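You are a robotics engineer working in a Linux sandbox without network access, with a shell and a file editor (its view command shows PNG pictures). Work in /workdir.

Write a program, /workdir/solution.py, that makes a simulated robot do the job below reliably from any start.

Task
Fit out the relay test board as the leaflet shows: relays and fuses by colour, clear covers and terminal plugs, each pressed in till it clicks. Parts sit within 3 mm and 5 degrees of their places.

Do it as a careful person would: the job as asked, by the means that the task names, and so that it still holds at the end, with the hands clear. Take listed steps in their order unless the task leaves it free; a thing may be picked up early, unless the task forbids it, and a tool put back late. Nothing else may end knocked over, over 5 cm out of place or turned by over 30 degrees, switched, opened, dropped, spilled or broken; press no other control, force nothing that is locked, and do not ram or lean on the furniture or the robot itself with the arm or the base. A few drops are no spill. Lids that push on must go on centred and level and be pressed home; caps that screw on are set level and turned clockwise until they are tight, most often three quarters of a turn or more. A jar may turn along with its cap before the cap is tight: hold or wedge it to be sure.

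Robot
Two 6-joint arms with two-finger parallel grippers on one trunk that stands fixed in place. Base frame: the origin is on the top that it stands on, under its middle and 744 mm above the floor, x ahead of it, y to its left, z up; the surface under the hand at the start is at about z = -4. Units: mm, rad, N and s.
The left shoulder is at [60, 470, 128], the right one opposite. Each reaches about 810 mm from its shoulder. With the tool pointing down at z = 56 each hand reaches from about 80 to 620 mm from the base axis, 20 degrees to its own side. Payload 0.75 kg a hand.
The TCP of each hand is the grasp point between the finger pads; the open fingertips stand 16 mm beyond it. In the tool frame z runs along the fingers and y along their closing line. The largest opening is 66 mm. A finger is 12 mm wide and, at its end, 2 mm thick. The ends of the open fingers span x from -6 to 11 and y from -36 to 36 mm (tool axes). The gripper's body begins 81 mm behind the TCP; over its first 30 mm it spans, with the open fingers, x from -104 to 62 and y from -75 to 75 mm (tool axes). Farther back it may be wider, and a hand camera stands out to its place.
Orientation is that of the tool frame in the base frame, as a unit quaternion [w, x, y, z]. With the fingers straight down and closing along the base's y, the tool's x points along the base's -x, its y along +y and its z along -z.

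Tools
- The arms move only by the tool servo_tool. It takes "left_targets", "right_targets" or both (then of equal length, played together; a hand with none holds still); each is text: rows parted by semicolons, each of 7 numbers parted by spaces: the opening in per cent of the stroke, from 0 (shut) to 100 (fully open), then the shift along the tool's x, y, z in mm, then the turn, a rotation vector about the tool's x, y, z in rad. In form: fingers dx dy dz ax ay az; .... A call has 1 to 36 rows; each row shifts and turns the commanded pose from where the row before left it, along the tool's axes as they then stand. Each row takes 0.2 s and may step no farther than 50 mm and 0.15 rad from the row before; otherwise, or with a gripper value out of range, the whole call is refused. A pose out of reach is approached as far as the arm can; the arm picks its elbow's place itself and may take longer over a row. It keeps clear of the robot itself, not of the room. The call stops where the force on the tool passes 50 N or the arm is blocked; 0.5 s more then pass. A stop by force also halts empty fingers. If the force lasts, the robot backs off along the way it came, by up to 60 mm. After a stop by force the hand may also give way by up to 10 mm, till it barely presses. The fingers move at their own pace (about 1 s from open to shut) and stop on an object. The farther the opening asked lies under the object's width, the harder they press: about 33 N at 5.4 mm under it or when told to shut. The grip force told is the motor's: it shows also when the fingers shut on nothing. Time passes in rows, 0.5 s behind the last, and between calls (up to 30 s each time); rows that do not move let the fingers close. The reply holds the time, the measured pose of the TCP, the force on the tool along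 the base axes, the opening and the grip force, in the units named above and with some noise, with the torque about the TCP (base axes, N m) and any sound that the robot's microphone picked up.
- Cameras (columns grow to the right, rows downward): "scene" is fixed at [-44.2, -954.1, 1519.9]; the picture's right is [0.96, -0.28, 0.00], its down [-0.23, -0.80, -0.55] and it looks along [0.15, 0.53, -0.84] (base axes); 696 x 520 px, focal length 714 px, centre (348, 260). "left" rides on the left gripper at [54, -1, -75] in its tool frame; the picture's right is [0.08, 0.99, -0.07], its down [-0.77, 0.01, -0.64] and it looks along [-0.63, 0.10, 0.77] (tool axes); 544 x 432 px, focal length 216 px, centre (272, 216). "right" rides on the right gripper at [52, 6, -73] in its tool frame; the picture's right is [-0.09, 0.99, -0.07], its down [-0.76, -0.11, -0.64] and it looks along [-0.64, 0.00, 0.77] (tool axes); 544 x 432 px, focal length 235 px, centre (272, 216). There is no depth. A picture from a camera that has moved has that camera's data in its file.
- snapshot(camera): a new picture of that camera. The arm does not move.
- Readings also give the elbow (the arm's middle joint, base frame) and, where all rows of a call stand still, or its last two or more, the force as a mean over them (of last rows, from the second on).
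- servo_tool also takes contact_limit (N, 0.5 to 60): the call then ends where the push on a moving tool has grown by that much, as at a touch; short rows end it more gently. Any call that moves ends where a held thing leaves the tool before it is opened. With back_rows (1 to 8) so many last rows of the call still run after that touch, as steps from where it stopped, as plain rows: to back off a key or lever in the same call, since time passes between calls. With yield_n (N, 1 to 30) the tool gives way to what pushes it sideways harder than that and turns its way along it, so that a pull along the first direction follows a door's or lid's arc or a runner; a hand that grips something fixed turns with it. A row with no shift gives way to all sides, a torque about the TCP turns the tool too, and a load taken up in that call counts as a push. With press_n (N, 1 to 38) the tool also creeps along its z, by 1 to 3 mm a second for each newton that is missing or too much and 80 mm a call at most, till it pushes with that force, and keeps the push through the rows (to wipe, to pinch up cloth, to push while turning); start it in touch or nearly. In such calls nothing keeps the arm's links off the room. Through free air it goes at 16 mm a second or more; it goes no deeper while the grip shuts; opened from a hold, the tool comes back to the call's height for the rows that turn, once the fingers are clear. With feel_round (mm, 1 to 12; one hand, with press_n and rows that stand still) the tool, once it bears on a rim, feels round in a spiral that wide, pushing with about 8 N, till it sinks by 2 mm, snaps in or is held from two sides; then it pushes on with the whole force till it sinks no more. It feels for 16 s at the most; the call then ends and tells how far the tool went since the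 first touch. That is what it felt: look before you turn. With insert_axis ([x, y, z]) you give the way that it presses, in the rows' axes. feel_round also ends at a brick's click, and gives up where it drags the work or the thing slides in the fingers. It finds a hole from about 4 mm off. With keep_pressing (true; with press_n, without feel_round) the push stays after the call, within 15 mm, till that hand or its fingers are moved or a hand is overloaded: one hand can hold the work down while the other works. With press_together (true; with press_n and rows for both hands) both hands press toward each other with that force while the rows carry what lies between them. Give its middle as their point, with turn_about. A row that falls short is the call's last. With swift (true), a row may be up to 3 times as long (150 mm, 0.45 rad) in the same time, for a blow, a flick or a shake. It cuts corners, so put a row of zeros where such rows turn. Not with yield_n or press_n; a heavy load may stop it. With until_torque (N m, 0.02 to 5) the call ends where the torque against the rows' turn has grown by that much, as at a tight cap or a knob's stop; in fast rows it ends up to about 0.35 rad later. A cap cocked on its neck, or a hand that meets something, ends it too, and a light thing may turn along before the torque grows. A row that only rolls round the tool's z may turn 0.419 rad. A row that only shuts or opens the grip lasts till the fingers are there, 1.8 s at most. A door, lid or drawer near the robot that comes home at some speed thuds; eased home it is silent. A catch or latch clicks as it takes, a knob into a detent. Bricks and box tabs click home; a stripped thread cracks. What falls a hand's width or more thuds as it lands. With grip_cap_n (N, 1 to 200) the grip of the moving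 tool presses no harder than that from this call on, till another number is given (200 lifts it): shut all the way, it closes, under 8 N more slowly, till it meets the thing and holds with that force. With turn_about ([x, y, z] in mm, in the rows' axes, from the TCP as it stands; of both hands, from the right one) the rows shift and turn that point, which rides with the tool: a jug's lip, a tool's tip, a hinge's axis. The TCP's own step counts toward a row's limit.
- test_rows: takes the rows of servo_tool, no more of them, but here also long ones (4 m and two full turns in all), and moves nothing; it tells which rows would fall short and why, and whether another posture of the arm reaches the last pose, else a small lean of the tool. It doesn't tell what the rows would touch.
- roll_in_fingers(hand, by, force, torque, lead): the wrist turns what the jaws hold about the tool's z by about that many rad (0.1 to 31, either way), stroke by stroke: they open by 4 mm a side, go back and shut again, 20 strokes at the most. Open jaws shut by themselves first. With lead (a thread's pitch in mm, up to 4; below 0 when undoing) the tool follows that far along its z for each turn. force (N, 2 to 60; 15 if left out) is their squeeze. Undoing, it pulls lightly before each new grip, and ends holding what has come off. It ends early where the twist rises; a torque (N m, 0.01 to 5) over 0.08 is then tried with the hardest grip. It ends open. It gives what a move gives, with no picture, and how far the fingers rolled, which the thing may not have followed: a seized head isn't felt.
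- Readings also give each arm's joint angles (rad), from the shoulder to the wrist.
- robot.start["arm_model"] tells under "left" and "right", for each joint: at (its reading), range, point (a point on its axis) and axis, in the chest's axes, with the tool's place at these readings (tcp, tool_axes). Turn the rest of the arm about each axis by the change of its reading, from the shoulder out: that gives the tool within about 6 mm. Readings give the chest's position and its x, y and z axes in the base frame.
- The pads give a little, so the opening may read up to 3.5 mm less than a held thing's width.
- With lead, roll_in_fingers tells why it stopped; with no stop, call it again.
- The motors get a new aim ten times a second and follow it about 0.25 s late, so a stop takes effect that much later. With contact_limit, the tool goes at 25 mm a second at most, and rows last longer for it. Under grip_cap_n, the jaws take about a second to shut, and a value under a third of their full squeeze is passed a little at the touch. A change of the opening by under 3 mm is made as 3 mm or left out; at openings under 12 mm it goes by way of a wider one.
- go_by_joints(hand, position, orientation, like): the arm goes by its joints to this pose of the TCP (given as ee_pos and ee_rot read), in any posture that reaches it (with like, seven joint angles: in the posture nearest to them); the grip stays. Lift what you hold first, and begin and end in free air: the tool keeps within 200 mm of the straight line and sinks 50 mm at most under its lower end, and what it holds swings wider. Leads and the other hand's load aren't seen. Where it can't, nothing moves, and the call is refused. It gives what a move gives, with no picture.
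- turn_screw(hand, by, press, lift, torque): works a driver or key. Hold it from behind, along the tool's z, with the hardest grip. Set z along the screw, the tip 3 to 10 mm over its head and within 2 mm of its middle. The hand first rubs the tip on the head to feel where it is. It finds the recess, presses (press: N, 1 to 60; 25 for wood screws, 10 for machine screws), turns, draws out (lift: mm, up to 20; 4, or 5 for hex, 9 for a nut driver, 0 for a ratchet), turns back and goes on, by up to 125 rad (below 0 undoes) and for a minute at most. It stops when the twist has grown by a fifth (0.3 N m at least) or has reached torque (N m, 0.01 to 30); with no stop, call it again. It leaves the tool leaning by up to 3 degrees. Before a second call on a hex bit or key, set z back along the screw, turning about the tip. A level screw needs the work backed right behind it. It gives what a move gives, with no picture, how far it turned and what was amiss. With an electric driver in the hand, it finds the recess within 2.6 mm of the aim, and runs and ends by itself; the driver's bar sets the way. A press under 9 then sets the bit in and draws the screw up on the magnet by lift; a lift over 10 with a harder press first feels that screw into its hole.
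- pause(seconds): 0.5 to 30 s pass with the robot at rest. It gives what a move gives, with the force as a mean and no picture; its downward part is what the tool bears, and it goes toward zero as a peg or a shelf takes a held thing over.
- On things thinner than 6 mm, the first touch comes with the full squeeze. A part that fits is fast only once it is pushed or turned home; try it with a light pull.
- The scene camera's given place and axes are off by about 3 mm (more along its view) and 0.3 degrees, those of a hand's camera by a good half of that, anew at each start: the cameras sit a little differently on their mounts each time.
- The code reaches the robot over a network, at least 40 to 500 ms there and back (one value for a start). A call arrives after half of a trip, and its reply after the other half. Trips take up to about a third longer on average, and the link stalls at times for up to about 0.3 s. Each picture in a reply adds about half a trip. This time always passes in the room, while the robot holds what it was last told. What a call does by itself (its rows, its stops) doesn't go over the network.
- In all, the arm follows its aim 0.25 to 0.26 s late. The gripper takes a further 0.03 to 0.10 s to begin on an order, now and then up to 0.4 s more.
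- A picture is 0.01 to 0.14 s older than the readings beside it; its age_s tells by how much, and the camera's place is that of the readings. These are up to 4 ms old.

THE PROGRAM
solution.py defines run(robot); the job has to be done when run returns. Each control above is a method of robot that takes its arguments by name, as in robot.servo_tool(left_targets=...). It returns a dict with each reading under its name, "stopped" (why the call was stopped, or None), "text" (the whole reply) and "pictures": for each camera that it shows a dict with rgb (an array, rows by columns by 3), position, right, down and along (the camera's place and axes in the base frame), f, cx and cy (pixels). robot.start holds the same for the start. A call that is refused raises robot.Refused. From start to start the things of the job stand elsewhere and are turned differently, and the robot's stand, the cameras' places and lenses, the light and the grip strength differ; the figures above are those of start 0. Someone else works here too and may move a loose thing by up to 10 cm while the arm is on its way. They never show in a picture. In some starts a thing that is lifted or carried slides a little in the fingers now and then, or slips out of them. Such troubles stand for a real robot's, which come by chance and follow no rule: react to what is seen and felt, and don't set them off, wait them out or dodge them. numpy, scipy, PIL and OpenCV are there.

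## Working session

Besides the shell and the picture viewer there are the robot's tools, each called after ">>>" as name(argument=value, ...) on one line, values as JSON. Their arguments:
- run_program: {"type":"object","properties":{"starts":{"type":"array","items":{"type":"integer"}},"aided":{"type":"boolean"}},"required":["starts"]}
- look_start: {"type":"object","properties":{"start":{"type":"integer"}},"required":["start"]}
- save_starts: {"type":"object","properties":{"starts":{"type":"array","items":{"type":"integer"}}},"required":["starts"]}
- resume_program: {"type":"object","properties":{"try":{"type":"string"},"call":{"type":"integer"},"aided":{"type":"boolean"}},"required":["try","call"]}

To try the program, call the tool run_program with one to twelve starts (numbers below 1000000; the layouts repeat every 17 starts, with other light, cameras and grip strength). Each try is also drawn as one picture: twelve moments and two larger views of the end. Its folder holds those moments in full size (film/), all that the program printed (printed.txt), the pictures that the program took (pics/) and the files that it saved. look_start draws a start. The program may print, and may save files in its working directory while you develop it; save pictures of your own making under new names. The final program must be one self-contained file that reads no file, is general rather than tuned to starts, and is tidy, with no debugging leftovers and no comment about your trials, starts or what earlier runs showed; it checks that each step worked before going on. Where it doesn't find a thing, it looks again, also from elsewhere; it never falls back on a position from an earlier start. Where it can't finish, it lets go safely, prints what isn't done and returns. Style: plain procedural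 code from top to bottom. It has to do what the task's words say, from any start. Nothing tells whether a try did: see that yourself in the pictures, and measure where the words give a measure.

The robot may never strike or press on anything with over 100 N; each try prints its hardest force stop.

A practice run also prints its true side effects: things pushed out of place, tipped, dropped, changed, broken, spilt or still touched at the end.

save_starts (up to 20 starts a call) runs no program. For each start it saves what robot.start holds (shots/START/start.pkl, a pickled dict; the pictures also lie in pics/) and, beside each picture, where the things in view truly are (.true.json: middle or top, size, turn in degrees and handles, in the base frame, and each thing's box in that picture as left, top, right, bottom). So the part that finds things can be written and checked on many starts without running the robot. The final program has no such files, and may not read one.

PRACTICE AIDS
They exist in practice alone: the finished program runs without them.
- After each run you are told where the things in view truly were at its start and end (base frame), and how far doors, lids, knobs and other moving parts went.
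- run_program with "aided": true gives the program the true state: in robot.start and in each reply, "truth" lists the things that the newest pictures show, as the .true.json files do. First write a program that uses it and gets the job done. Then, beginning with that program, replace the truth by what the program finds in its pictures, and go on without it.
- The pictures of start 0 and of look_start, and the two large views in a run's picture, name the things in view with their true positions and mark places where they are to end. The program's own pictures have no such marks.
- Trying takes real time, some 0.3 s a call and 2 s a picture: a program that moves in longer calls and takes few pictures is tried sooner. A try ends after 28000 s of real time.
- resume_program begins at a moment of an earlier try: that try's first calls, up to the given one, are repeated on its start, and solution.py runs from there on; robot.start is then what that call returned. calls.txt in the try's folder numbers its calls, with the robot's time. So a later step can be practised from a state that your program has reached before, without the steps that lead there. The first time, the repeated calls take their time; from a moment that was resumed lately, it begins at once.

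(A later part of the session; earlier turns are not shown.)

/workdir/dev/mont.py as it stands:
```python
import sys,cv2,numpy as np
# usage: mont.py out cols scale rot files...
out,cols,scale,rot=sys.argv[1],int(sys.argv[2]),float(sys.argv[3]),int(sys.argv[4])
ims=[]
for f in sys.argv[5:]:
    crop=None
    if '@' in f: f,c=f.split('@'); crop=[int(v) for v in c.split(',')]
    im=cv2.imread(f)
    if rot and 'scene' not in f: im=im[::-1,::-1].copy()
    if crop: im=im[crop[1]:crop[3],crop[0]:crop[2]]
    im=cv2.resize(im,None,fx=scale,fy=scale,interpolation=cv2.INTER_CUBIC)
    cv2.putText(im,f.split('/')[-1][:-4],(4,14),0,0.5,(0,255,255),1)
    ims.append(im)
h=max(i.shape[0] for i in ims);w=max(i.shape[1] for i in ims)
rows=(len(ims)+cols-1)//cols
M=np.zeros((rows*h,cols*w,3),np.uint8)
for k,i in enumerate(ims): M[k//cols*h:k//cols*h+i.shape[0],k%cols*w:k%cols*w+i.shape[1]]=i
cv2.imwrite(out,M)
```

```bash
cd /workdir && cat src/d_vision.py src/e_board.py
```

```text
# ---------------------------------------------------------------- pictures

FINE = 2
TONES = np.array([[1, 1, 1], [2.1, -2.1, 0], [1.2, 1.2, -2.4]], np.float32).T / 3
COLOURS = np.array(list(PAINT.values()), np.float32)


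def tone(rgb):
    """Log brightness, red against green, and yellow against blue."""
    return np.log(np.maximum(rgb, 0) + np.float32(0.06)) @ TONES


def white_of(picture):
    """The colour that the camera gives to the bright, plain things in view."""
    rgb = cv2.blur(picture["rgb"], (5, 5)).reshape(-1, 3)[::7].astype(np.float32)
    plain = rgb[rgb.min(1) > 0.62 * rgb.max(1)]
    low, high = np.percentile(plain.sum(1), [84, 96])
    return plain[(plain.sum(1) >= low) & (plain.sum(1) <= high)].mean(0)


def view_of(picture, white):
    axes = Rotation.from_matrix(np.array([picture[k] for k in ("right", "down", "along")]).T).as_matrix()
    return {"rgb": picture["rgb"].astype(np.float32) / white, "f": picture["f"],
            "centre": np.array([picture["cx"], picture["cy"]]) - 0.5,
            "pose": frame(picture["position"], axes), "fingers": []}


def pixels(view, points):
    """Where points given in the camera's frame show."""
    return view["f"] * points[..., :2] / np.maximum(points[..., 2:], 1) + view["centre"]


def project(view, points):
    return pixels(view, carry(inverse(view["pose"]), points))


def ray_to_height(view, pixel, z):
    ray = view["pose"][:3, :3] @ np.r_[(pixel - view["centre"]) / view["f"], 1]
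    return view["pose"][:3, 3] + ray * (z - view["pose"][2, 3]) / min(ray[2], -1e-3)


def sample(image, at):
    at = at.astype(np.float32)
    return cv2.remap(image, at[..., 0], at[..., 1], cv2.INTER_LINEAR, borderMode=cv2.BORDER_REPLICATE)


def in_front(polygon):
    """The part of a polygon that lies before the lens."""
    depth, kept = polygon[:, 2] - 6, []
    for i in range(len(polygon)):
        if depth[i - 1] * depth[i] < 0:
            kept.append(polygon[i - 1] + (polygon[i] - polygon[i - 1]) * depth[i - 1] / (depth[i - 1] - depth[i]))
        if depth[i] >= 0:
            kept.append(polygon[i])
    return np.array(kept)


def draw(view, things, fine=FINE):
    """Which face of the (mesh, pose) pairs shows at each pixel, with the faces' planes, paints and normals."""
    height, width = np.array(view["rgb"].shape[:2]) * fine
    shown = np.full((height, width), -1, np.int16)
    nearness = np.zeros((height, width), np.float32)
    across = (((np.arange(width) + 0.5) / fine - 0.5 - view["centre"][0]) / view["f"]).astype(np.float32)
    down = (((np.arange(height) + 0.5) / fine - 0.5 - view["centre"][1]) / view["f"]).astype(np.float32)
    planes, base = [], 0
    for shape, pose in things:
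        local = inverse(view["pose"]) @ pose
        corners, normals = carry(local, shape["corners"]), shape["normals"] @ local[:3, :3].T
        reach = np.sum(normals * corners[shape["first"]], 1)
        planes.append((normals / np.minimum(reach, -1e-3)[:, None]).astype(np.float32))
        for face in np.flatnonzero(reach < -1e-3):
            polygon = corners[shape["first"][face]:][:shape["counts"][face]]
            if polygon[:, 2].min() < 6:
                polygon = in_front(polygon)
                if len(polygon) < 3:
                    continue
            outline = (pixels(view, polygon) + 0.5) * fine - 0.5
            x0, y0 = np.maximum(outline.min(0), 0).astype(int)
            x1, y1 = np.minimum(outline.max(0) + 2, (width, height)).astype(int)
            if x1 <= x0 or y1 <= y0:
                continue
            mask = np.zeros((y1 - y0, x1 - x0), np.uint8)
            cv2.fillConvexPoly(mask, np.round((outline - (x0, y0)) * 8).astype(np.int32), 1, shift=3)
            a, b, c = planes[-1][face]
            near = (a * across[x0:x1] + c + b * down[y0:y1, None]) * mask
            nearer = near > nearness[y0:y1, x0:x1]
            np.copyto(nearness[y0:y1, x0:x1], near, where=nearer)
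            shown[y0:y1, x0:x1][nearer] = base + face
        base += len(normals)
    paints = np.concatenate([shape["paint"] for shape, _ in things] + [[-1]])
    normals = np.vstack([shape["normals"] @ pose[:3, :3].T for shape, pose in things] + [np.zeros(3)])
    return shown, np.vstack(planes + [np.zeros(3)]), paints, normals


def shaded(paints, normals):
    return COLOURS[paints] * (0.72 + 0.36 * normals[:, 2:]).astype(np.float32)


def visible_edges(view, shape, pose, others):
    """Points along the shape's visible edges, with their outward normals in the picture and both sides' colours."""
    shown, planes, paints, normals = draw(view, [(shape, pose)] + list(others) + view["fingers"])
    local = inverse(view["pose"]) @ pose
    corners = carry(local, shape["corners"])
    start, end = pixels(view, corners), pixels(view, corners[shape["following"]])
    length = np.linalg.norm(end - start, axis=1)
    facing = np.sum((shape["normals"] @ local[:3, :3].T)[shape["owner"]] * corners, 1) < 0
    usable = facing & (np.minimum(corners[:, 2], corners[shape["following"], 2]) > 10) & (length > 1.2)
    count = np.where(usable, np.clip(np.round(length / 4), 1, 40), 0).astype(int)
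    edge = np.repeat(np.arange(len(count)), count)
    part = ((np.arange(len(edge)) - (np.cumsum(count) - count)[edge] + 0.5) / count[edge])[:, None]
    points = shape["corners"][edge] * (1 - part) + shape["corners"][shape["following"][edge]] * part
    seen = carry(local, points)
    at, outward = pixels(view, seen), unit(end - start)[edge][:, ::-1] * (-1, 1)
    keep = np.all((at > 4) & (at < np.array(view["rgb"].shape[1::-1]) - 5), 1)
    sides = []
    for offset in (-0.8, 0.8):
        spot = np.round((at + offset * outward + 0.5) * FINE - 0.5).astype(int) * keep[:, None]
        sides.append(shown[spot[:, 1], spot[:, 0]])
    inner, outer = sides
    beyond = np.sum(planes[outer] * seen, 1)
    same_paint = paints[inner] == paints[outer]
    keep &= (inner == shape["owner"][edge]) | ((paints[inner] == shape["paint"][shape["owner"][edge]])
                                              & ~same_paint & (np.sum(planes[inner] * seen, 1) < 1.04)
                                              & (np.sum(normals[inner] * normals[shape["owner"][edge]], 1) > 0.7))
    keep &= (beyond < 1.002) & ~(same_paint & (np.sum(normals[inner] * normals[outer], 1) > 0.6))
    keep &= ~(same_paint & (paints[inner] >= PAINTS.index("clear")))
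    colours = shaded(paints, normals)
    weight = np.minimum(length[edge] / count[edge], 4) / 4 * np.where(same_paint & (beyond > 0.998), 0.5, 1)
    return {"points": points[keep], "at": at[keep], "outward": outward[keep], "weight": weight[keep],
            "inner": colours[inner[keep]], "outer": colours[outer[keep]], "open": outer[keep] < 0,
            "paint": paints[inner[keep]], "beside": paints[outer[keep]], "edge": edge[keep], "part": part[keep]}


def likeness(tones, colours, slack=1.0):
    miss = (tones - tone(colours)) / (np.array([0.6, 0.26, 0.3], np.float32) * slack)
    return np.exp(-0.5 * np.sum(miss * miss, -1))


def edge_candidates(view, edges, reach):
    """For each edge point, the offsets along its normal at which such an edge shows, and how clearly."""
    steps = np.arange(-2 * reach - 4, 2 * reach + 5) / 2
    line = edges["at"][:, None] + steps[:, None] * edges["outward"][:, None]
    along = edges["outward"][:, None, ::-1] * (1, -1)
    rgb = sum(sample(view["rgb"], line + along * tap) for tap in (-1.3, 0, 1.3)) / 3
    tones = tone(rgb)
    change = (rgb[:, 5:-3] - rgb[:, 3:-5]) / np.sqrt(rgb[:, 4:-4].mean(2, keepdims=True) + 0.05)
    strength = np.linalg.norm(change, axis=2)
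    inner, outer = edges["inner"][:, None], edges["outer"][:, None]
    glossy = edges["beside"] == PAINTS.index("laminate")
    unknown = (edges["open"] | glossy)[:, None]
    expected = np.where(unknown[..., None], rgb[:, 8:] - inner, outer - inner)
    agrees = np.sum(unit(change) * unit(expected), 2)
    sure = np.linalg.norm(expected, axis=2) > 0.2 * np.linalg.norm(inner, axis=2)
    match = np.where(sure, np.clip(0.4 + agrees, 0.03, 1), 0.7)
    match *= 0.1 + 0.9 * likeness(tones[:, 1:-7], inner, 1.3)
    match *= np.where(unknown, 1, 0.25 + 0.75 * likeness(tones[:, 7:-1], outer, 1.3))
    clear = edges["paint"] == PAINTS.index("clear")
    strength[clear] = np.maximum(change[clear] @ np.float32([-1.6, -0.9, 2.5]), 0)
    match[clear] = 1
    before, here, after = strength[:, :-2], strength[:, 1:-1], strength[:, 2:]
    merit = (here > before) * (here >= after) * match[:, 1:-1] * here ** 2 / (here ** 2 + 0.07 ** 2)
    merit *= np.sqrt(here / ((strength * (match > 0.2)).max(1, keepdims=True) + 1e-3)).clip(0, 1)
    offset = steps[5:-5] + 0.25 * (after - before) / np.maximum(2 * here - before - after, 1e-6)
    best = np.argsort(-merit, 1)[:, :4]
    return np.take_along_axis(offset, best, 1).clip(-reach, reach), np.take_along_axis(merit, best, 1)


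def settle_edges(view, edges, offsets, merits, pose, prior, sigma, widths):
    """Moves the pose till its edges lie on the candidates; gives pose, support and information."""
    axes = view["pose"][:3, :3]
    for width in widths:
        arms = edges["points"] @ pose[:3, :3].T
        seen = (arms + pose[:3, 3] - view["pose"][:3, 3]) @ axes
        miss = offsets - np.sum((pixels(view, seen) - edges["at"]) * edges["outward"], 1)[:, None]
        pull = merits * np.exp(-0.5 * (miss / width) ** 2)
        total = pull.sum(1)
        slope = np.c_[edges["outward"], -np.sum(edges["outward"] * seen[:, :2], 1) / seen[:, 2]]
        slope = (slope * view["f"] / seen[:, 2:]) @ axes.T
        jacobian = np.c_[slope, np.cross(arms, slope)]
        weight = edges["weight"] * total / (total + 0.2) / max(width, 0.9) ** 2
        information = jacobian.T @ (jacobian * weight[:, None])
        push = jacobian.T @ (weight * np.sum(pull * miss, 1) / (total + 1e-9)) + gap(pose, prior) / sigma ** 2
        pose = nudged(pose, np.linalg.solve(information + np.diag(sigma ** -2.0), push))
    edges["hit"] = (merits * np.exp(-0.5 * (miss / 0.9) ** 2)).max(1)
    edges["aim"] = np.sum(pull * offsets, 1) / (total + 1e-9)
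    return pose, float(edges["hit"] @ edges["weight"]), information


def fit(view, shape, prior, sigma, others=(), start=None, reaches=(7, 3)):
    """Fits a shape's edges to the picture. Quality is the share of its outline that the picture bears out."""
    pose = prior if start is None else start
    for reach in reaches:
        edges = visible_edges(view, shape, pose, others)
        if len(edges["at"]) < 12:
            return {"pose": pose, "quality": 0.0, "support": 0.0, "information": np.zeros((6, 6))}
        offsets, merits = edge_candidates(view, edges, reach)
        stride = 0.55 * reach * np.median(carry(inverse(view["pose"]) @ pose, edges["points"])[:, 2]) / view["f"]
        shifts = [(0, 0)] + ([] if reach < 5 else list(circle(0, 0, stride, 6)))
        widths = np.geomspace(max(0.33 * reach, 1.2), 0.7, 9)
        trials = [settle_edges(view, edges, offsets, merits, frame(view["pose"][:3, :2] @ shift) @ pose,
                               prior, sigma, widths) for shift in shifts]
        pose, support, information = max(trials, key=lambda t: t[1] - 0.5 * np.sum((gap(t[0], prior) / sigma) ** 2))
    return {"pose": pose, "quality": support / edges["weight"].sum(), "support": support,
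            "information": information, "edges": edges}


def paint_maps(view):
    """How much each pixel looks like each paint; pixels behind the fingers are undecided."""
    if "maps" not in view:
        tones = tone(cv2.GaussianBlur(view["rgb"], (0, 0), 0.8))
        view["maps"] = np.array([likeness(tones, 0.85 * colour, 1.2) for colour in COLOURS])
        view["hidden"] = np.zeros(tones.shape[:2], bool)
        if view["fingers"]:
            view["hidden"] = draw(view, view["fingers"], 1)[0] >= 0
        view["maps"][:, view["hidden"]] = 0.25
    return view["maps"]


def slide(view, shape, pose, reach):
    """Slides a shape across the picture to where its colours match best; gives the pose and the match."""
    maps = paint_maps(view)
    shown, _, paints, _ = draw(view, [(shape, pose)], 1)
    inside = (shown >= 0).astype(np.uint8)
    rows, columns = np.nonzero(cv2.dilate(inside, np.ones((7, 7), np.uint8)))
    if inside.sum() < 20:
        return pose, 0.0
    chosen = np.random.default_rng(0).permutation(len(rows))[:500]
    rows, columns = rows[chosen], columns[chosen]
    paint = paints[shown[rows, columns]]
    counts = np.bincount(paint[paint >= 0], minlength=len(PAINTS))
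    weight = np.where(paint >= 0, 1 / np.sqrt(counts[paint] + 10), 0)
    weight = np.where(paint >= 0, weight / weight.sum(), -0.3 / max(np.sum(paint < 0), 1))
    paint = np.where(paint >= 0, paint, counts.argmax())
    best = np.zeros(2, int)
    for stride, span in ((max(int(reach / 9), 1), 9), (1, 2)):
        shifts = best + stride * np.mgrid[-span:span + 1, -span:span + 1].reshape(2, -1).T
        scores = maps[paint, (rows + shifts[:, 1:]).clip(0, maps.shape[1] - 1),
                      (columns + shifts[:, :1]).clip(0, maps.shape[2] - 1)] @ weight
        best = shifts[scores.argmax()]
    middle = carry(pose, shape["corners"].mean(0))
    return frame(ray_to_height(view, project(view, middle) + best, middle[2]) - middle) @ pose, float(scores.max())


# ---------------------------------------------------------------- the cameras and the board

def fingers_at(pose, width):
    return [(mesh(blade_faces(width) + knuckle_faces(width)), pose)]


def mount_camera(arm):
    """Finds where the hand's camera truly sits, from how it sees the fingers."""
    picture = arm["robot"].start["pictures"][arm["side"]]
    arm["white"] = white_of(picture)
    view = view_of(picture, arm["white"])
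    view["pose"] = inverse(arm["pose"]) @ view["pose"]
    blades, knuckles = mesh(blade_faces(arm["width"])), [(mesh(knuckle_faces(arm["width"])), np.eye(4))]
    fits = [fit(view, blades, np.eye(4), spread(2.5, 0.01), knuckles, frame((x, 0, 0)), (9, 5, 3)) for x in (-3, 0, 3)]
    best = max(fits, key=lambda found: found["quality"])
    arm["eye"] = inverse(best["pose"]) @ view["pose"] if best["quality"] > 0.55 else view["pose"]


def look(arm):
    picture = arm["robot"].snapshot(camera=arm["side"])["pictures"][arm["side"]]
    view = view_of(picture, arm["white"])
    view.update(pose=arm["pose"] @ arm["eye"], fingers=fingers_at(arm["pose"], arm["width"]))
    return view


def search(view, shape, guesses, reach, sigma, others=(), keep=3):
    """Slides each guess to its best place, fits the most likely ones and gives the best fit."""
    slid = sorted((slide(view, shape, guess, reach) for guess in guesses), key=lambda result: -result[1])
    fits = [dict(fit(view, shape, pose, sigma, others, reaches=(7, 4, 3)), match=match) for pose, match in slid[:keep]]
    return max(fits, key=lambda found: found["quality"] + found["match"])


def spot_board(view, shape):
    """The board, wherever it lies in the lower part of the picture."""
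    below = frame(ray_to_height(view, view["centre"] * (1, 0.45), 15))
    rough = max((slide(view, shape, below @ about("z", yaw), 100) for yaw in range(0, 360, 10)), key=lambda r: r[1])[0]
    sight = rough[:3, 3] - view["pose"][:3, 3]
    guesses = [frame(sight * far) @ rough @ about("z", yaw) for far in (-0.1, -0.04, 0.03, 0.1) for yaw in (-5, 0, 5)]
    return search(view, shape, guesses, 18, spread(20, 5))


def calibrate(job):
    """Solves for the board's place, the size of things and the joints' errors from all sightings of the board."""
    arms = list(job["arms"].values())
    doubt = np.radians([0.4, 0.8, 1.2, 2.5, 2.5, 2.5, 0.01, 0.5, 0.6, 0.6, 0.6, 0.01])

    def misses(x):
        board, errors = frame(x[:3], about("z", x[3])), x[5:].reshape(2, 12)
        result = [(errors / doubt).ravel(), [(x[4] - 1) / 0.08, (x[2] - 15) / 10]]
        for arm, error in zip(arms, errors):
            for joints, seen, weight in arm["sightings"]:
                camera = true_pose(arm, joints, error) @ arm["eye"]
                result.append(weight @ gap(camera @ frame(seen[:3, 3] * x[4], seen), board))
        return np.concatenate(result)

    first = np.r_[job["board"][:3, 3], heading(job["board"]), job["size"], arms[0]["error"], arms[1]["error"]]
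    x = least_squares(misses, first, loss="soft_l1", f_scale=2, x_scale="jac", max_nfev=25).x
    job["board"], job["size"] = frame(x[:3], about("z", x[3])), x[4]
    for arm, error in zip(arms, x[5:].reshape(2, 12)):
        arm["error"], arm["pose"] = error, true_pose(arm, arm["joints"], error)
    debug("calibrate", x[:5], np.degrees(x[5:17]), np.degrees(x[17:]), np.abs(misses(x)[26:]).max())


def note_sighting(job, arm, view, found):
    seen = inverse(view["pose"]) @ found["pose"]
    covariance = 4 * np.linalg.inv(found["information"] + 1e-3 * np.eye(6)) + np.diag(spread(0.6, 0.2) ** 2)
    weight = np.linalg.inv(np.linalg.cholesky(covariance))
    arm["sightings"].append((arm["joints"], frame(seen[:3, 3] / job["size"], seen), weight))
```

```bash
cd /workdir && cat dev/models.py dev/rec.py dev/build.py dev/pm.py tmp/lib.py
```

```text
from types import SimpleNamespace as NS
BP={k:v*1.088 for k,v in dict(kx0=15.8,kx1=54.9,kw=16.6,kh=10.3,fx0=-11.15,fx1=0,fw=15.35,fh=11.85,hx0=-45,hx1=-31.5,hw=12.5,hh=9.4,ht=14,sx=55.7,sy=99,px=60,py=103.3,
 s0=26,s1=29.7,s2=39,s3=42.7,sw=10.3,tx=63,ty=106,tz=-0.3,g0=-7.6,g1=-3.5,gw=12,wall=1.3,lx=-33,lw=12.3,klw=9.8,kl0=2,kl1=8.5,flw=10,fl0=2.5,fl1=9,sr=2.1,Xx=-53,Xy=2.3,Xh=3,Xw=2,Xt=0.55,dep=15).items()}
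def board_p(d,kc=('blue','yellow','yellow','blue'),fc=('red','red','blue','red')):
    p=NS(**d);F=box(-p.tx,p.tx,p.ty,-p.dep,p.tz,'metal')+top_mark(oblong(-p.px,p.px,p.py),-0.05,'laminate')
    for a in(1,-1):
        for b in (1,-1): F+=top_mark(circle(a*p.sx,b*p.sy,p.sr,10),0.6,'metal')
    for i in range(4):
        y=(1.5-i)*54.4
        F+=box(p.kx0,p.kx1,p.kw,0,p.kh,'black',y)+top_mark(oblong(p.s0,p.s1,p.sw,y),p.kh,'slot')+top_mark(oblong(p.s2,p.s3,p.sw,y),p.kh,'slot')
        F+=front_mark(p.kx0,p.klw,p.kl0,p.kl1,kc[i],y)
        F+=box(p.fx0,p.fx1,p.fw,0,p.fh,'black',y)+top_mark(oblong(p.g0,p.g1,p.gw,y),p.fh,'slot')+front_mark(p.fx0,p.flw,p.fl0,p.fl1,fc[i],y)
        F+=box(p.hx0,p.hx0+p.wall,p.hw,0,p.hh,'green',y)+box(p.lx,p.hx1,p.lw,0,p.ht,'green',y)
        for s in (1,-1):
            F+=box(p.hx0+p.wall,p.lx,p.wall/2,0,p.hh,'green',y+s*(p.hw-p.wall/2))
            F+=top_mark(np.array([(-p.Xh,-s*p.Xw-p.Xt),(p.Xh,s*p.Xw-p.Xt),(p.Xh,s*p.Xw+p.Xt),(-p.Xh,-s*p.Xw+p.Xt)])+(p.Xx,y+p.Xy),0.05,'white')
    return F
RP=dict(bx=17,by=14,b0=6.5,b1=11,cx=-3.5,cr=11,fr=11.8,f0=12,c0=15,c1=33,f1=36,f2=37.3,a0=-8,a1=11,aw=7,az=39.3,y0=9,yw=8,k0=12,k1=13.5,kw=10,kz=38,s0=14,s1=15,sw=2,sy=7.5,sz=40,lw=9,l0=7,l1=10.5)
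def relay_p(d,col='blue'):
    p=NS(**d)
    F=box(-p.bx,p.bx,p.by,p.b0,p.b1,'black')+front_mark(-p.bx,p.lw,p.l0,p.l1,'metal')
    for r,z0,z1,c in ((p.fr,p.b1,p.f0,'cream'),(p.cr,p.f0,p.c0,'copper'),(p.cr,p.c0,p.c1,col),(p.cr,p.c1,p.f1,'copper'),(p.fr,p.f1,p.f2,'cream')):
        F+=prism(circle(p.cx,0,r),z0,z1,c)[:None if c=='cream' else -2]
    F+=box(p.a0,p.a1,p.aw,p.f2,p.az,'iron')+box(p.y0,p.a1,p.yw,p.b1,p.f2,'black')+box(p.k0,p.k1,p.kw,p.b1,p.kz,'black')
    for y in(-1,0,1): F+=box(p.s0,p.s1,p.sw,p.b1,p.sz,'copper',y*p.sy)
    return F
FP=dict(bx=3.8,by=14,b0=10,b1=30,cx=4.5,cy=14.5,cz=32.2,ty=10.5,tw=1.1,tx=1.1)
def fuse_p(d,col='red'):
    p=NS(**d);F=box(-p.bx,p.bx,p.by,p.b0,p.b1,col)+box(-p.cx,p.cx,p.cy,p.b1,p.cz,col)
    for s in(1,-1): F+=top_mark(oblong(-p.tx,p.tx,p.tw,s*p.ty),p.cz,'metal')
    return F
GP=dict(bx=8.5,by=12,b0=9,b1=25.2,sx=1.5,sy=7,sr=2.7,mr=1.9,hy=7,hw=2.3,h0=12,h1=18)
def plug_p(d,col=None):
    p=NS(**d);F=box(-p.bx,p.bx,p.by,p.b0,p.b1,'green')
    for s in(1,0,-1): F+=top_mark(circle(p.sx,s*p.sy,p.sr,12),p.b1,'black')+top_mark(circle(p.sx,s*p.sy,p.mr,12),p.b1+0.05,'metal')+front_mark(-p.bx,p.hw,p.h0,p.h1,'black',s*p.hy)
    return F
CP=dict(bx=19.5,by=16.5,h=39.3)
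def cover_p(d,col=None):
    p=NS(**d);return box(-p.bx,p.bx,p.by,0,p.h,'clear')
KIND={'relay':(relay_p,RP),'fuse':(fuse_p,FP),'plug':(plug_p,GP),'cover':(cover_p,CP)}
NP_=dict(xa=7.7,xb=-2.1,t=1.7,ya=0,za=15.9,zb=15.9,xc=15.2,yc=4.5,xe=17.5,ye=24,xd=-20.3,yd=5.05)
def loft(a,b,paint):
    a,b=np.array(a,float),np.array(b,float);middle=np.vstack([a,b]).mean(0)
    T=[np.array(t) for i in range(len(a)) for t in ((a[i-1],a[i],b[i]),(a[i-1],b[i],b[i-1]))]+[a,b]
    return [(t if np.cross(t[1]-t[0],t[2]-t[0])@(t[0]-middle)>0 else t[::-1],paint) for t in T]
def finger_p(d,width=66.):
    p=NS(**d);F=[]
    tip=[(p.xa,p.ya,p.za),(p.xb,p.ya,p.zb),(p.xb,p.t,p.zb),(p.xa,p.t,p.za)]
    root=[(p.xc,p.yc,-34),(p.xd,p.yd,-34),(p.xd,p.ye,-34),(p.xe,p.ye,-34)]
    for s in (1,-1): F+=loft(*[(np.array(q)+(0,width/2,0))*(1,s,1) for q in (tip,root)],'finger')
    return F
def knuckle_p(width=66.):
    F=[];side=np.array([(16,-33),(25,-42),(27.5,-52),(23,-80),(-19,-80),(-25,-56),(-17.7,-33)])
    for s in (1,-1): F+=loft(*[np.insert(side,1,s*(y+width/2),1) for y in (4.3,24)],'finger')
    return F
BP.update({'kx0': 17.48, 'kx1': 59.75, 'kw': 18.16, 'kh': 11.15, 'fx0': -11.76, 'fx1': 0.35, 'fw': 16.61, 'fh': 13.47, 'hx0': -48.45, 'hx1': -33.12, 'hw': 13.51, 'hh': 10.76, 'ht': 16.26, 'sx': 60.11, 'sy': 107.43, 'px': 65.14, 'py': 112.53, 's0': 26.71, 's1': 30.74, 's2': 42.76, 's3': 46.82, 'sw': 11.26, 'tx': 69.41, 'ty': 116.73, 'tz': -3.64, 'g0': -7.85, 'g1': -3.34, 'gw': 13.31, 'wall': 0.98, 'lx': -35.58, 'lw': 13.43, 'klw': 10.31, 'kl0': 1.56, 'kl1': 8.72, 'flw': 10.31, 'fl0': 2.65, 'fl1': 9.94, 'sr': 2.52, 'Xx': -57.96, 'Xy': 2.86, 'Xh': 3.4, 'Xw': 2.49, 'Xt': 0.92, 'dep': 16.11})
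RP.update({'bx': 17.04, 'by': 14.0, 'b0': 6.5, 'b1': 12.29, 'cx': -3.92, 'cr': 11.03, 'fr': 12.12, 'f0': 13.64, 'c0': 17.3, 'c1': 31.49, 'f1': 35.46, 'f2': 37.03, 'a0': -7.6, 'a1': 10.52, 'aw': 7.87, 'az': 39.2, 'y0': 9.15, 'yw': 8.64, 'k0': 11.83, 'k1': 13.0, 'kw': 9.94, 'kz': 36.67, 's0': 13.16, 's1': 14.06, 'sw': 2.05, 'sy': 7.74, 'sz': 39.83, 'lw': 10.36, 'l0': 8.62, 'l1': 11.02})
FP.update({'bx': 3.59, 'by': 14.32, 'b0': 11.32, 'b1': 30.26, 'cx': 4.42, 'cy': 14.5, 'cz': 32.2, 'ty': 11.4, 'tw': 1.36, 'tx': 0.96})
GP.update({'bx': 8.29, 'by': 12.0, 'b0': 8.47, 'b1': 25.2, 'sx': 1.28, 'sy': 7.73, 'sr': 2.89, 'mr': 1.85, 'hy': 7.9, 'hw': 2.59, 'h0': 12.2, 'h1': 18.55})
def blade_faces(w): return finger_p(NP_,w)
def knuckle_faces(w): return knuckle_p(w)
import pickle, time
np.set_printoptions(suppress=True,linewidth=200,precision=2)
LOG=[]
class Rec:
    def __init__(s,robot): s.r=robot; s.start=robot.start; s.Refused=robot.Refused; LOG.append(('start',robot.start))
    def __getattr__(s,name):
        def call(**kw):
            r=getattr(s.r,name)(**kw); r=dict(r); r['args']=kw; LOG.append(('snap' if name=='snapshot' else name,r)); return r
        return call
def run(robot):
    try: main(Rec(robot))
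    finally: pickle.dump(LOG,open('log.pkl','wb'))
def debug(*a):
    with open('debug.txt','a') as f: print(len(LOG)-1,*[np.round(x,2) if isinstance(x,(float,np.ndarray)) else x for x in a],file=f)
import sys,glob
F=sorted(glob.glob('/workdir/src/*.py'))
open('/workdir/solution.py','w').write(''.join(open(f).read() for f in F+['/workdir/dev/models.py','/workdir/dev/rec.py']+sys.argv[1:]))
# parametric models + tools for measuring dims (dev only)
import pickle,sys,time,os,json
exec(''.join(open('/workdir/src/'+f).read() for f in sorted(os.listdir('/workdir/src'))))
np.set_printoptions(suppress=True,linewidth=200,precision=2)
exec(open('/workdir/dev/models.py').read())
def overlay(view,fits,scale=3,crop=None,rot=True,pad=12):
    im=np.clip(view['rgb'][...,::-1],0,1.2)**0.8*215
    im=cv2.resize(np.clip(im,0,255).astype(np.uint8),None,fx=scale,fy=scale,interpolation=cv2.INTER_CUBIC)
    allp=[]
    for r in fits:
        if 'edges' not in r: continue
        e=r['edges'];P=(project(view,carry(r['pose'],e['points']))+0.5)*scale-0.5;allp.append(P)
        for q,n,h in zip(P,e['outward'],e['hit']):
            t=n[::-1]*(1,-1)*scale*0.7
            cv2.line(im,tuple(np.round((q-t)*8).astype(int)),tuple(np.round((q+t)*8).astype(int)),(0,255,255) if h>0.3 else (255,0,255),1,cv2.LINE_AA,3)
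    if crop is not None and allp:
        P=np.vstack(allp);c=(P.min(0)+P.max(0))/2
        im=cv2.getRectSubPix(im,(int(crop[0]*scale),int(crop[1]*scale)),(float(int(c[0])),float(int(c[1]))))
    return im[::-1,::-1].copy() if rot else im
def sheet(ims,cols,out='/workdir/tmp/a.png',labels=None):
    h=max(i.shape[0] for i in ims);w=max(i.shape[1] for i in ims);rows=(len(ims)+cols-1)//cols
    M=np.zeros((rows*h,cols*w,3),np.uint8)
    for k,i in enumerate(ims):
        M[k//cols*h:k//cols*h+i.shape[0],k%cols*w:k%cols*w+i.shape[1]]=i
        if labels: cv2.putText(M,str(labels[k]),(k%cols*w+3,k//cols*h+13),0,0.45,(0,0,255),1)
    cv2.imwrite(out,M)
def refine_dims(builder,par,free,items,damp=1.0):
    """items: (view,fitresult,size,sigma). one GN step on dims with poses marginalised"""
    base=mesh(builder(par));dC=[]
    for k in free:
        q=dict(par);q[k]+=0.01;dC.append((mesh(builder(q))['corners']-base['corners'])/0.01)
    dC=np.array(dC);H=np.eye(len(free))*damp;g=np.zeros(len(free));rs=[]
    for view,r,size,sigma in items:
        e=r['edges'];pose=r['pose'];axes=view['pose'][:3,:3]
        arms=e['points']@pose[:3,:3].T;seen=(arms+pose[:3,3]-view['pose'][:3,3])@axes
        miss=e['aim']-np.sum((pixels(view,seen)-e['at'])*e['outward'],1)
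        slope=np.c_[e['outward'],-np.sum(e['outward']*seen[:,:2],1)/seen[:,2]];slope=(slope*view['f']/seen[:,2:])@axes.T
        Jp=np.c_[slope,np.cross(arms,slope)]
        dP=dC[:,e['edge']]*(1-e['part'])+dC[:,base['following'][e['edge']]]*e['part']
        Jd=np.einsum('knc,nc->nk',dP*size,slope@pose[:3,:3])
        w=e['weight']*e['hit']/(e['hit']+0.1)
        A=Jp.T@(Jp*w[:,None])+np.diag(sigma**-2.);B=Jp.T@(Jd*w[:,None]);S=np.linalg.solve(A,B)
        H+=Jd.T@(Jd*w[:,None])-B.T@S;g+=Jd.T@(w*miss)-S.T@(Jp.T@(w*miss));rs.append(np.sqrt(np.sum(w*miss**2)/w.sum()))
    d=np.linalg.solve(H,g);par=dict(par)
    for k,v in zip(free,d): par[k]+=1.3*v
    print('rms %.3f'%np.mean(rs),'q %.3f'%np.mean([i[1]['quality'] for i in items]),'maxstep %.2f'%np.abs(d).max(),free[np.abs(d).argmax()])
    return par
def load(run):
    L=pickle.load(open('/workdir/runs/%s/log.pkl'%run,'rb'));st=L[0][1]
    W={c:white_of(p) for c,p in st['pictures'].items()};V=[];last=st
    for t,r in L:
        if t=='snap':
            for c,p in r['pictures'].items():
                v=view_of(p,W[c]);v['cam']=c;v['read']=last;v['truth']=r.get('truth');V.append(v)
        else: last=r
    return st,V
def pr(par): print({k:round(float(v),2) for k,v in par.items()})
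sys.path.insert(0,'/workdir/dev');import kin
def truth_parts(things):
    out=[]
    for t in things:
        k=t['name'].split()[-1]
        if k in KIND: out.append((k,t['name'].split()[0],frame([*t['centre'][:2],t['centre'][2]-t['size'][2]/2],about('z',t['yaw']+90))))
    return out

def debug(*a): print(*[np.round(x,2) if isinstance(x,(float,np.ndarray)) else x for x in a])
def shot(n):
    st=pickle.load(open('/workdir/shots/%d/start.pkl'%n,'rb'));T={}
    for c in ('scene','left','right'):
        for t in json.load(open('/workdir/shots/%d/pics/000_%s.true.json'%(n,c)))['things']: T[tuple(t['centre'])]=t
    return NS(start=st),list(T.values())
def replay(run):
    """calibrates from the first ten hand pictures of an experiment; gives job, {log index: view}"""
    L=pickle.load(open('/workdir/runs/%s/log.pkl'%run,'rb'));rb=NS(start=L[0][1]);V={}
    job={'arms':{s:arm_of(rb,s) for s in('left','right')},'size':1.0};n=0
    for a in job['arms'].values(): mount_camera(a);a['sightings']=[]
    g=globals();d=g['debug'];g['debug']=lambda *a:0
    for k,(t,r) in enumerate(L[1:],1):
        if t!='snap':
            if 'left_width' in r:
                for a in job['arms'].values(): take_readings(a,r)
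            continue
        if r['args']['camera']=='scene': continue
        arm=job['arms'][r['args']['camera']];rb.snapshot=lambda camera:r;v=V[k]=look(arm);v['tool']=arm['pose'];v['truth']=r.get('truth');n+=1
        if n<=10:
            shape=mesh(board_p(BP),job['size'])
            f=spot_board(v,shape) if not arm['sightings'] else search(v,shape,[job['board']],20,spread(8,3))
            if f['quality']>0.4: job.setdefault('board',f['pose']);note_sighting(job,arm,v,f);calibrate(job)
            v.pop('maps',None)
    g['debug']=d
    return job,V
def go(arm,goal):
    q=posture(arm,goal)
    if q is None: print('UNREACHABLE',goal[:3,3]);return False
    r=follow(arm,swing(arm,arm['joints'],q));g=gap(goal,arm['pose']);debug('  go',arm['side'],goal[:3,3],g[:3],np.degrees(g[3:]),notes(r));return True
def notes(r): return [l for l in r['text'].split('\n') if not l.startswith(('left_','right_','chest','time_s','left joints','right joints','truth'))]
def tool(p,yaw=0,pitch=0): return frame(p,about('z',yaw)@about('y',pitch)@DOWN)
def setup(robot):
    job={'arms':{s:arm_of(robot,s) for s in('left','right')},'size':1.0}
    for a in job['arms'].values(): mount_camera(a);a['sightings']=[]
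    L,R=job['arms'].values()
    go(R,tool([250,-330,230]))
    for arm,s in ((L,1),(R,-1)):
        for p,yaw,pitch in (((285,25*s,150),0,15),((285,-15*s,60),0,0),((215,40*s,55),0,-25),((260,30*s,70),-80*s,0),((250,90*s,80),80*s,15)):
            go(arm,tool(p,yaw,pitch));v=look(arm);shape=mesh(board_p(BP),job['size'])
            f=spot_board(v,shape) if not arm['sightings'] else search(v,shape,[job['board']],20,spread(8,3))
            debug('board',f['pose'][:3,3],np.degrees(turn_of(f['pose'])),f['quality'],f['match'])
            if f['quality']>0.3:
                job.setdefault('board',f['pose']);note_sighting(job,arm,v,f);calibrate(job)
        go(arm,tool([260,120*s,200]));go(arm,tool([250,330*s,230]))
    return job
def settle(arm,goal,tol=0.9,tries=4):
    for i in range(tries):
        g=gap(arm['pose'],goal)
        if np.linalg.norm(g[:3]*(1,1,0.6))<tol and np.linalg.norm(g[3:])<0.012: break
        glide(arm,goal,trust=0.7)
    g=gap(goal,arm['pose']);debug('  settle',i,g[:3],np.degrees(g[3:]))
SEAT={'relay':(38.6,4.65),'cover':(38.6,11.15),'fuse':(-5.7,2.2),'plug':(-43,2.3)}
WID={'relay':(28,34),'cover':(32.7,38.7),'fuse':(29,9),'plug':(24,17)}
TOP={'relay':39.5,'cover':39,'fuse':32.2,'plug':25.2}
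def up(z): return frame((0,0,z))
def show(tag,P): debug(tag,P[:3,3],np.degrees(turn_of(P)))
def truth(arm):
    T=LOG[-1][1].get('truth') or []
    T=[t for t in T if 'tray' not in t['name']]
    for t in sorted(T,key=lambda t:np.linalg.norm(np.array(t['centre'])-arm['pose'][:3,3]))[:1]: debug('  truth',t['name'],t['centre'],t['yaw'],t['tilt'],t['foot_top_z'])
def pick(job,arm,kind,col,guess,tipz,gx=0,yaw=0,pitch=0):
    s=job['size'];shape=mesh(KIND[kind][0](KIND[kind][1],col),s)
    hold=tool((gx*s,0,tipz*s),yaw,pitch)@frame((-2.8,0,-16));P=guess
    arm['opening']=STROKE
    go(arm,up(120)@P@hold);go(arm,up(TOP[kind]-tipz+25)@P@hold)
    for lift in (TOP[kind]-tipz+5,0):
        v=look(arm);truth(arm);f=search(v,shape,[P],15 if lift else 5,spread((5,5,2),(1,1,5)));P=f['pose'];show('part q%.2f'%f['quality'],P)
        arm['opening']=WID[kind][round(yaw/90)%2]*s+14
        settle(arm,up(lift)@P@hold)
    r=grip(arm,0);debug('grip',arm['width'],arm['width']/s,r[arm['side']+'_grip_force'],arm['force'],notes(r))
    held=inverse(arm['pose'])@P;show('held0',DOWN@held)
    glide(arm,up(90)@arm['pose'])
    v=look(arm);truth(arm);f=fit(v,shape,arm['pose']@held,spread(1.5,2));held=inverse(arm['pose'])@f['pose'];show('held q%.2f'%f['quality'],DOWN@held)
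    return dict(kind=kind,shape=shape,held=held)
def measure(job,arm,part,index,tag,placed=(),held=True):
    s=job['size'];x,z=SEAT[part['kind']];seat=frame(np.array([x,(1.5-index)*54.4,z])*s);B=mesh(board_p(BP),s)
    v=look(arm);P=arm['pose']@part['held'] if held else job['board']@seat;O=[(m,job['board']@p) for m,p in job.setdefault('placed',[])]
    b=fit(v,B,job['board'],spread(2,0.7),[(part['shape'],P)]+O)
    f=fit(v,part['shape'],P,spread(1.5,2),[(B,b['pose'])]+O)
    if held: part['held']=inverse(arm['pose'])@f['pose']
    R=inverse(b['pose']@seat)@f['pose'];H=DOWN@part['held']
    debug(tag,'rel',R[:3,3],np.degrees(turn_of(R)),'q',b['quality'],f['quality'],'board',gap(job['board'],b['pose'])[:3],'held',H[:3,3],np.degrees(turn_of(H)));truth(arm)
    part['seat']=seat
    return b['pose']@seat
def rep(arm,r,tag): debug(tag,arm['pose'][:3,3],'F',arm['force'],'w',arm['width'],r['time_s'],notes(r))
def insert(job,arm,part,index,depth,off=(0,0),feel=None,force=30):
    s=job['size'];x,z=SEAT[part['kind']];seat=job['board']@frame(np.array([x,(1.5-index)*54.4,z])*s)
    at=lambda h: seat@frame((*off,h))@inverse(part['held'])
    go(arm,at(70));glide(arm,at(depth+8))
    for i in range(2):
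        seat=measure(job,arm,part,index,'hover');settle(arm,at(depth+3),0.6)
    seat=measure(job,arm,part,index,'hover')
    rep(arm,glide(arm,at(depth-4),3),'down');measure(job,arm,part,index,'down')
    if depth>12: rep(arm,glide(arm,at(0),4),'down');measure(job,arm,part,index,'down')
    axis=list(-arm['pose'][2,:3])
    for n in (6,15,force):
        r=send(arm,[arm['aim']]*10,0,press_n=n,insert_axis=axis);rep(arm,r,'press%d'%n);measure(job,arm,part,index,'pressed')
        if 'click' in r['text']: break
    else:
        r=send(arm,[arm['aim']]*10,0,press_n=force,insert_axis=axis,feel_round=4);rep(arm,r,'feel');measure(job,arm,part,index,'felt')
    rep(arm,send(arm,[arm['aim']]*10,0,press_n=1,insert_axis=axis),'ease')
    rep(arm,grip(arm,arm['width']+10),'open');measure(job,arm,part,index,'released',held=False)
    glide(arm,up(40)@arm['pose']);grip(arm,66);measure(job,arm,part,index,'left',held=False);glide(arm,up(40)@arm['pose'])
    job['placed'].append((part['shape'],part['seat']))
def at(x,y,z,yaw): return frame((x,y,z),about('z',yaw+90))
```

```bash
cd /workdir && python dev/mont.py tmp/a.png 3 0.9 0 shots/0/pics/000_scene.png shots/9/pics/000_scene.png shots/13/pics/000_scene.png shots/3/pics/000_scene.png shots/7/pics/000_scene.png shots/11/pics/000_scene.png && cat shots/9/pics/000_scene.true.json | head -60; cat tmp/e4.py
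```

```text
{"time_s": 0.0, "things": [{"name": "blue relay", "centre": [271.0, 204.0, 24.0], "size": [30.0, 37.0, 43.0], "yaw": 126.0, "tilt": 0, "foot_top_z": [2.0, 45.0], "box": [300, 229, 316, 247]}, {"name": "yellow relay", "centre": [246.0, 375.0, 24.0], "size": [30.0, 37.0, 43.0], "yaw": -143.0, "tilt": 0, "foot_top_z": [2.0, 45.0], "box": [265, 201, 282, 217]}, {"name": "yellow relay", "centre": [272.0, 263.0, 24.0], "size": [30.0, 37.0, 43.0], "yaw": 93.0, "tilt": 0, "foot_top_z": [2.0, 45.0], "box": [291, 218, 306, 235]}, {"name": "blue relay", "centre": [262.0, 310.0, 24.0], "size": [30.0, 37.0, 43.0], "yaw": 98.0, "tilt": 0, "foot_top_z": [2.0, 45.0], "box": [280, 210, 294, 228]}, {"name": "relay cover", "centre": [348.0, 373.0, 23.0], "size": [35.0, 42.0, 42.0], "yaw": -67.0, "tilt": 0, "foot_top_z": [2.0, 45.0], "box": [296, 188, 315, 210]}, {"name": "relay cover", "centre": [353.0, 319.0, 23.0], "size": [35.0, 42.0, 42.0], "yaw": 95.0, "tilt": 0, "foot_top_z": [2.0, 45.0], "box": [306, 198, 325, 219]}, {"name": "relay cover", "centre": [338.0, 264.0, 23.0], "size": [35.0, 42.0, 42.0], "yaw": -67.0, "tilt": 0, "foot_top_z": [2.0, 45.0], "box": [310, 210, 329, 231]}, {"name": "relay cover", "centre": [371.0, 205.0, 23.0], "size": [35.0, 42.0, 42.0], "yaw": 116.0, "tilt": 0, "foot_top_z": [2.0, 45.0], "box": [330, 217, 350, 238]}, {"name": "red fuse", "centre": [404.0, -290.0, 21.0], "size": [31.0, 10.0, 35.0], "yaw": -70.0, "tilt": 0, "foot_top_z": [4.0, 39.0], "box": [448, 326, 462, 341]}, {"name": "red fuse", "centre": [412.0, -358.0, 20.0], "size": [31.0, 10.0, 35.0], "yaw": 95.0, "tilt": 0, "foot_top_z": [3.0, 38.0], "box": [469, 343, 482, 362]}, {"name": "blue fuse", "centre": [370.0, -233.0, 20.0], "size": [31.0, 10.0, 35.0], "yaw": 100.0, "tilt": 5,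 "foot_top_z": [2.0, 38.0], "box": [423, 316, 435, 334]}, {"name": "red fuse", "centre": [444.0, -400.0, 21.0], "size": [31.0, 10.0, 35.0], "yaw": -70.0, "tilt": 0, "foot_top_z": [4.0, 39.0], "box": [491, 350, 506, 366]}, {"name": "terminal plug", "centre": [287.0, -270.0, 17.0], "size": [26.0, 18.0, 27.0], "yaw": -70.0, "tilt": 3, "foot_top_z": [3.0, 31.0], "box": [401, 341, 415, 355]}, {"name": "terminal plug", "centre": [307.0, -325.0, 17.0], "size": [26.0, 18.0, 27.0], "yaw": -70.0, "tilt": 3, "foot_top_z": [3.0, 31.0], "box": [421, 353, 436, 368]}, {"name": "terminal plug", "centre": [327.0, -380.0, 17.0], "size": [26.0, 18.0, 27.0], "yaw": -70.0, "tilt": 3, "foot_top_z": [3.0, 31.0], "box": [443, 366, 458, 381]}, {"name": "terminal plug", "centre": [347.0, -435.0, 17.0], "size": [26.0, 18.0, 27.0], "yaw": -70.0, "tilt": 3, "foot_top_z": [3.0, 31.0], "box": [465, 379, 480, 395]}]}def main(robot):
    L,R=arm_of(robot,'left'),arm_of(robot,'right');rng=np.random.default_rng(0);D=[];Pn=[]
    for arm,s in ((L,1),(R,-1)):
        go(R,tool([250,-330,230]));go(L,tool([250,330,230]))
        go(arm,tool([270,0,180]));go(arm,tool([270,0,90]))
        for k in range(24):
            goal=tool(np.array([270,0,90])+rng.normal(0,1,3)*(2,2,4));q0=arm['joints'];q=posture(arm,goal);n=(1,5)[k%2]
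            r=follow(arm,[q0+(q-q0)*(i+1)/n for i in range(n)],0);q1=arm['joints'];f1=arm['force']
            take_readings(arm,robot.pause(seconds=0.5));q2=arm['joints'];f2=arm['force']
            take_readings(arm,robot.pause(seconds=1));D.append((s,n,q0,q,arm['aim'],q1,q2,arm['joints'],f1,f2,arm['force']))
        arm['opening']=0
        for rot in (np.eye(4),about('x',-25*s),about('y',-20)):
            P=frame([150,20*s,150],rot@DOWN);go(arm,P);go(arm,up(-115)@P)
            for i in range(12):
                glide(arm,up(-120-3*i)@P,trust=0)
                if arm['force'][2]>9: break
            q=arm['joints'];J=forward(arm,q)[1];tip=arm['pose'][:3,2]*16
            for F in (5,15,25,35,25,10):
                tau=J.T@np.r_[0,0,-F,np.cross(tip,(0,0,-F))]/1000
                a=q+tau/np.array([300,280,600,130,130,100])+np.array([0,.014,0,0,0,0])
                r=send(arm,[(arm['aim']+a)/2,a,a,a,a],0);Pn.append((s,F,tau,a,q,arm['joints'],arm['force'],r['stopped']))
                debug(s,F,'tau',tau,'dq',np.round((arm['joints']-q)*1000),'F',arm['force'],r['stopped'] or '')
            glide(arm,up(-100)@P);go(arm,P)
    pickle.dump((D,Pn),open('d.pkl','wb'))
```

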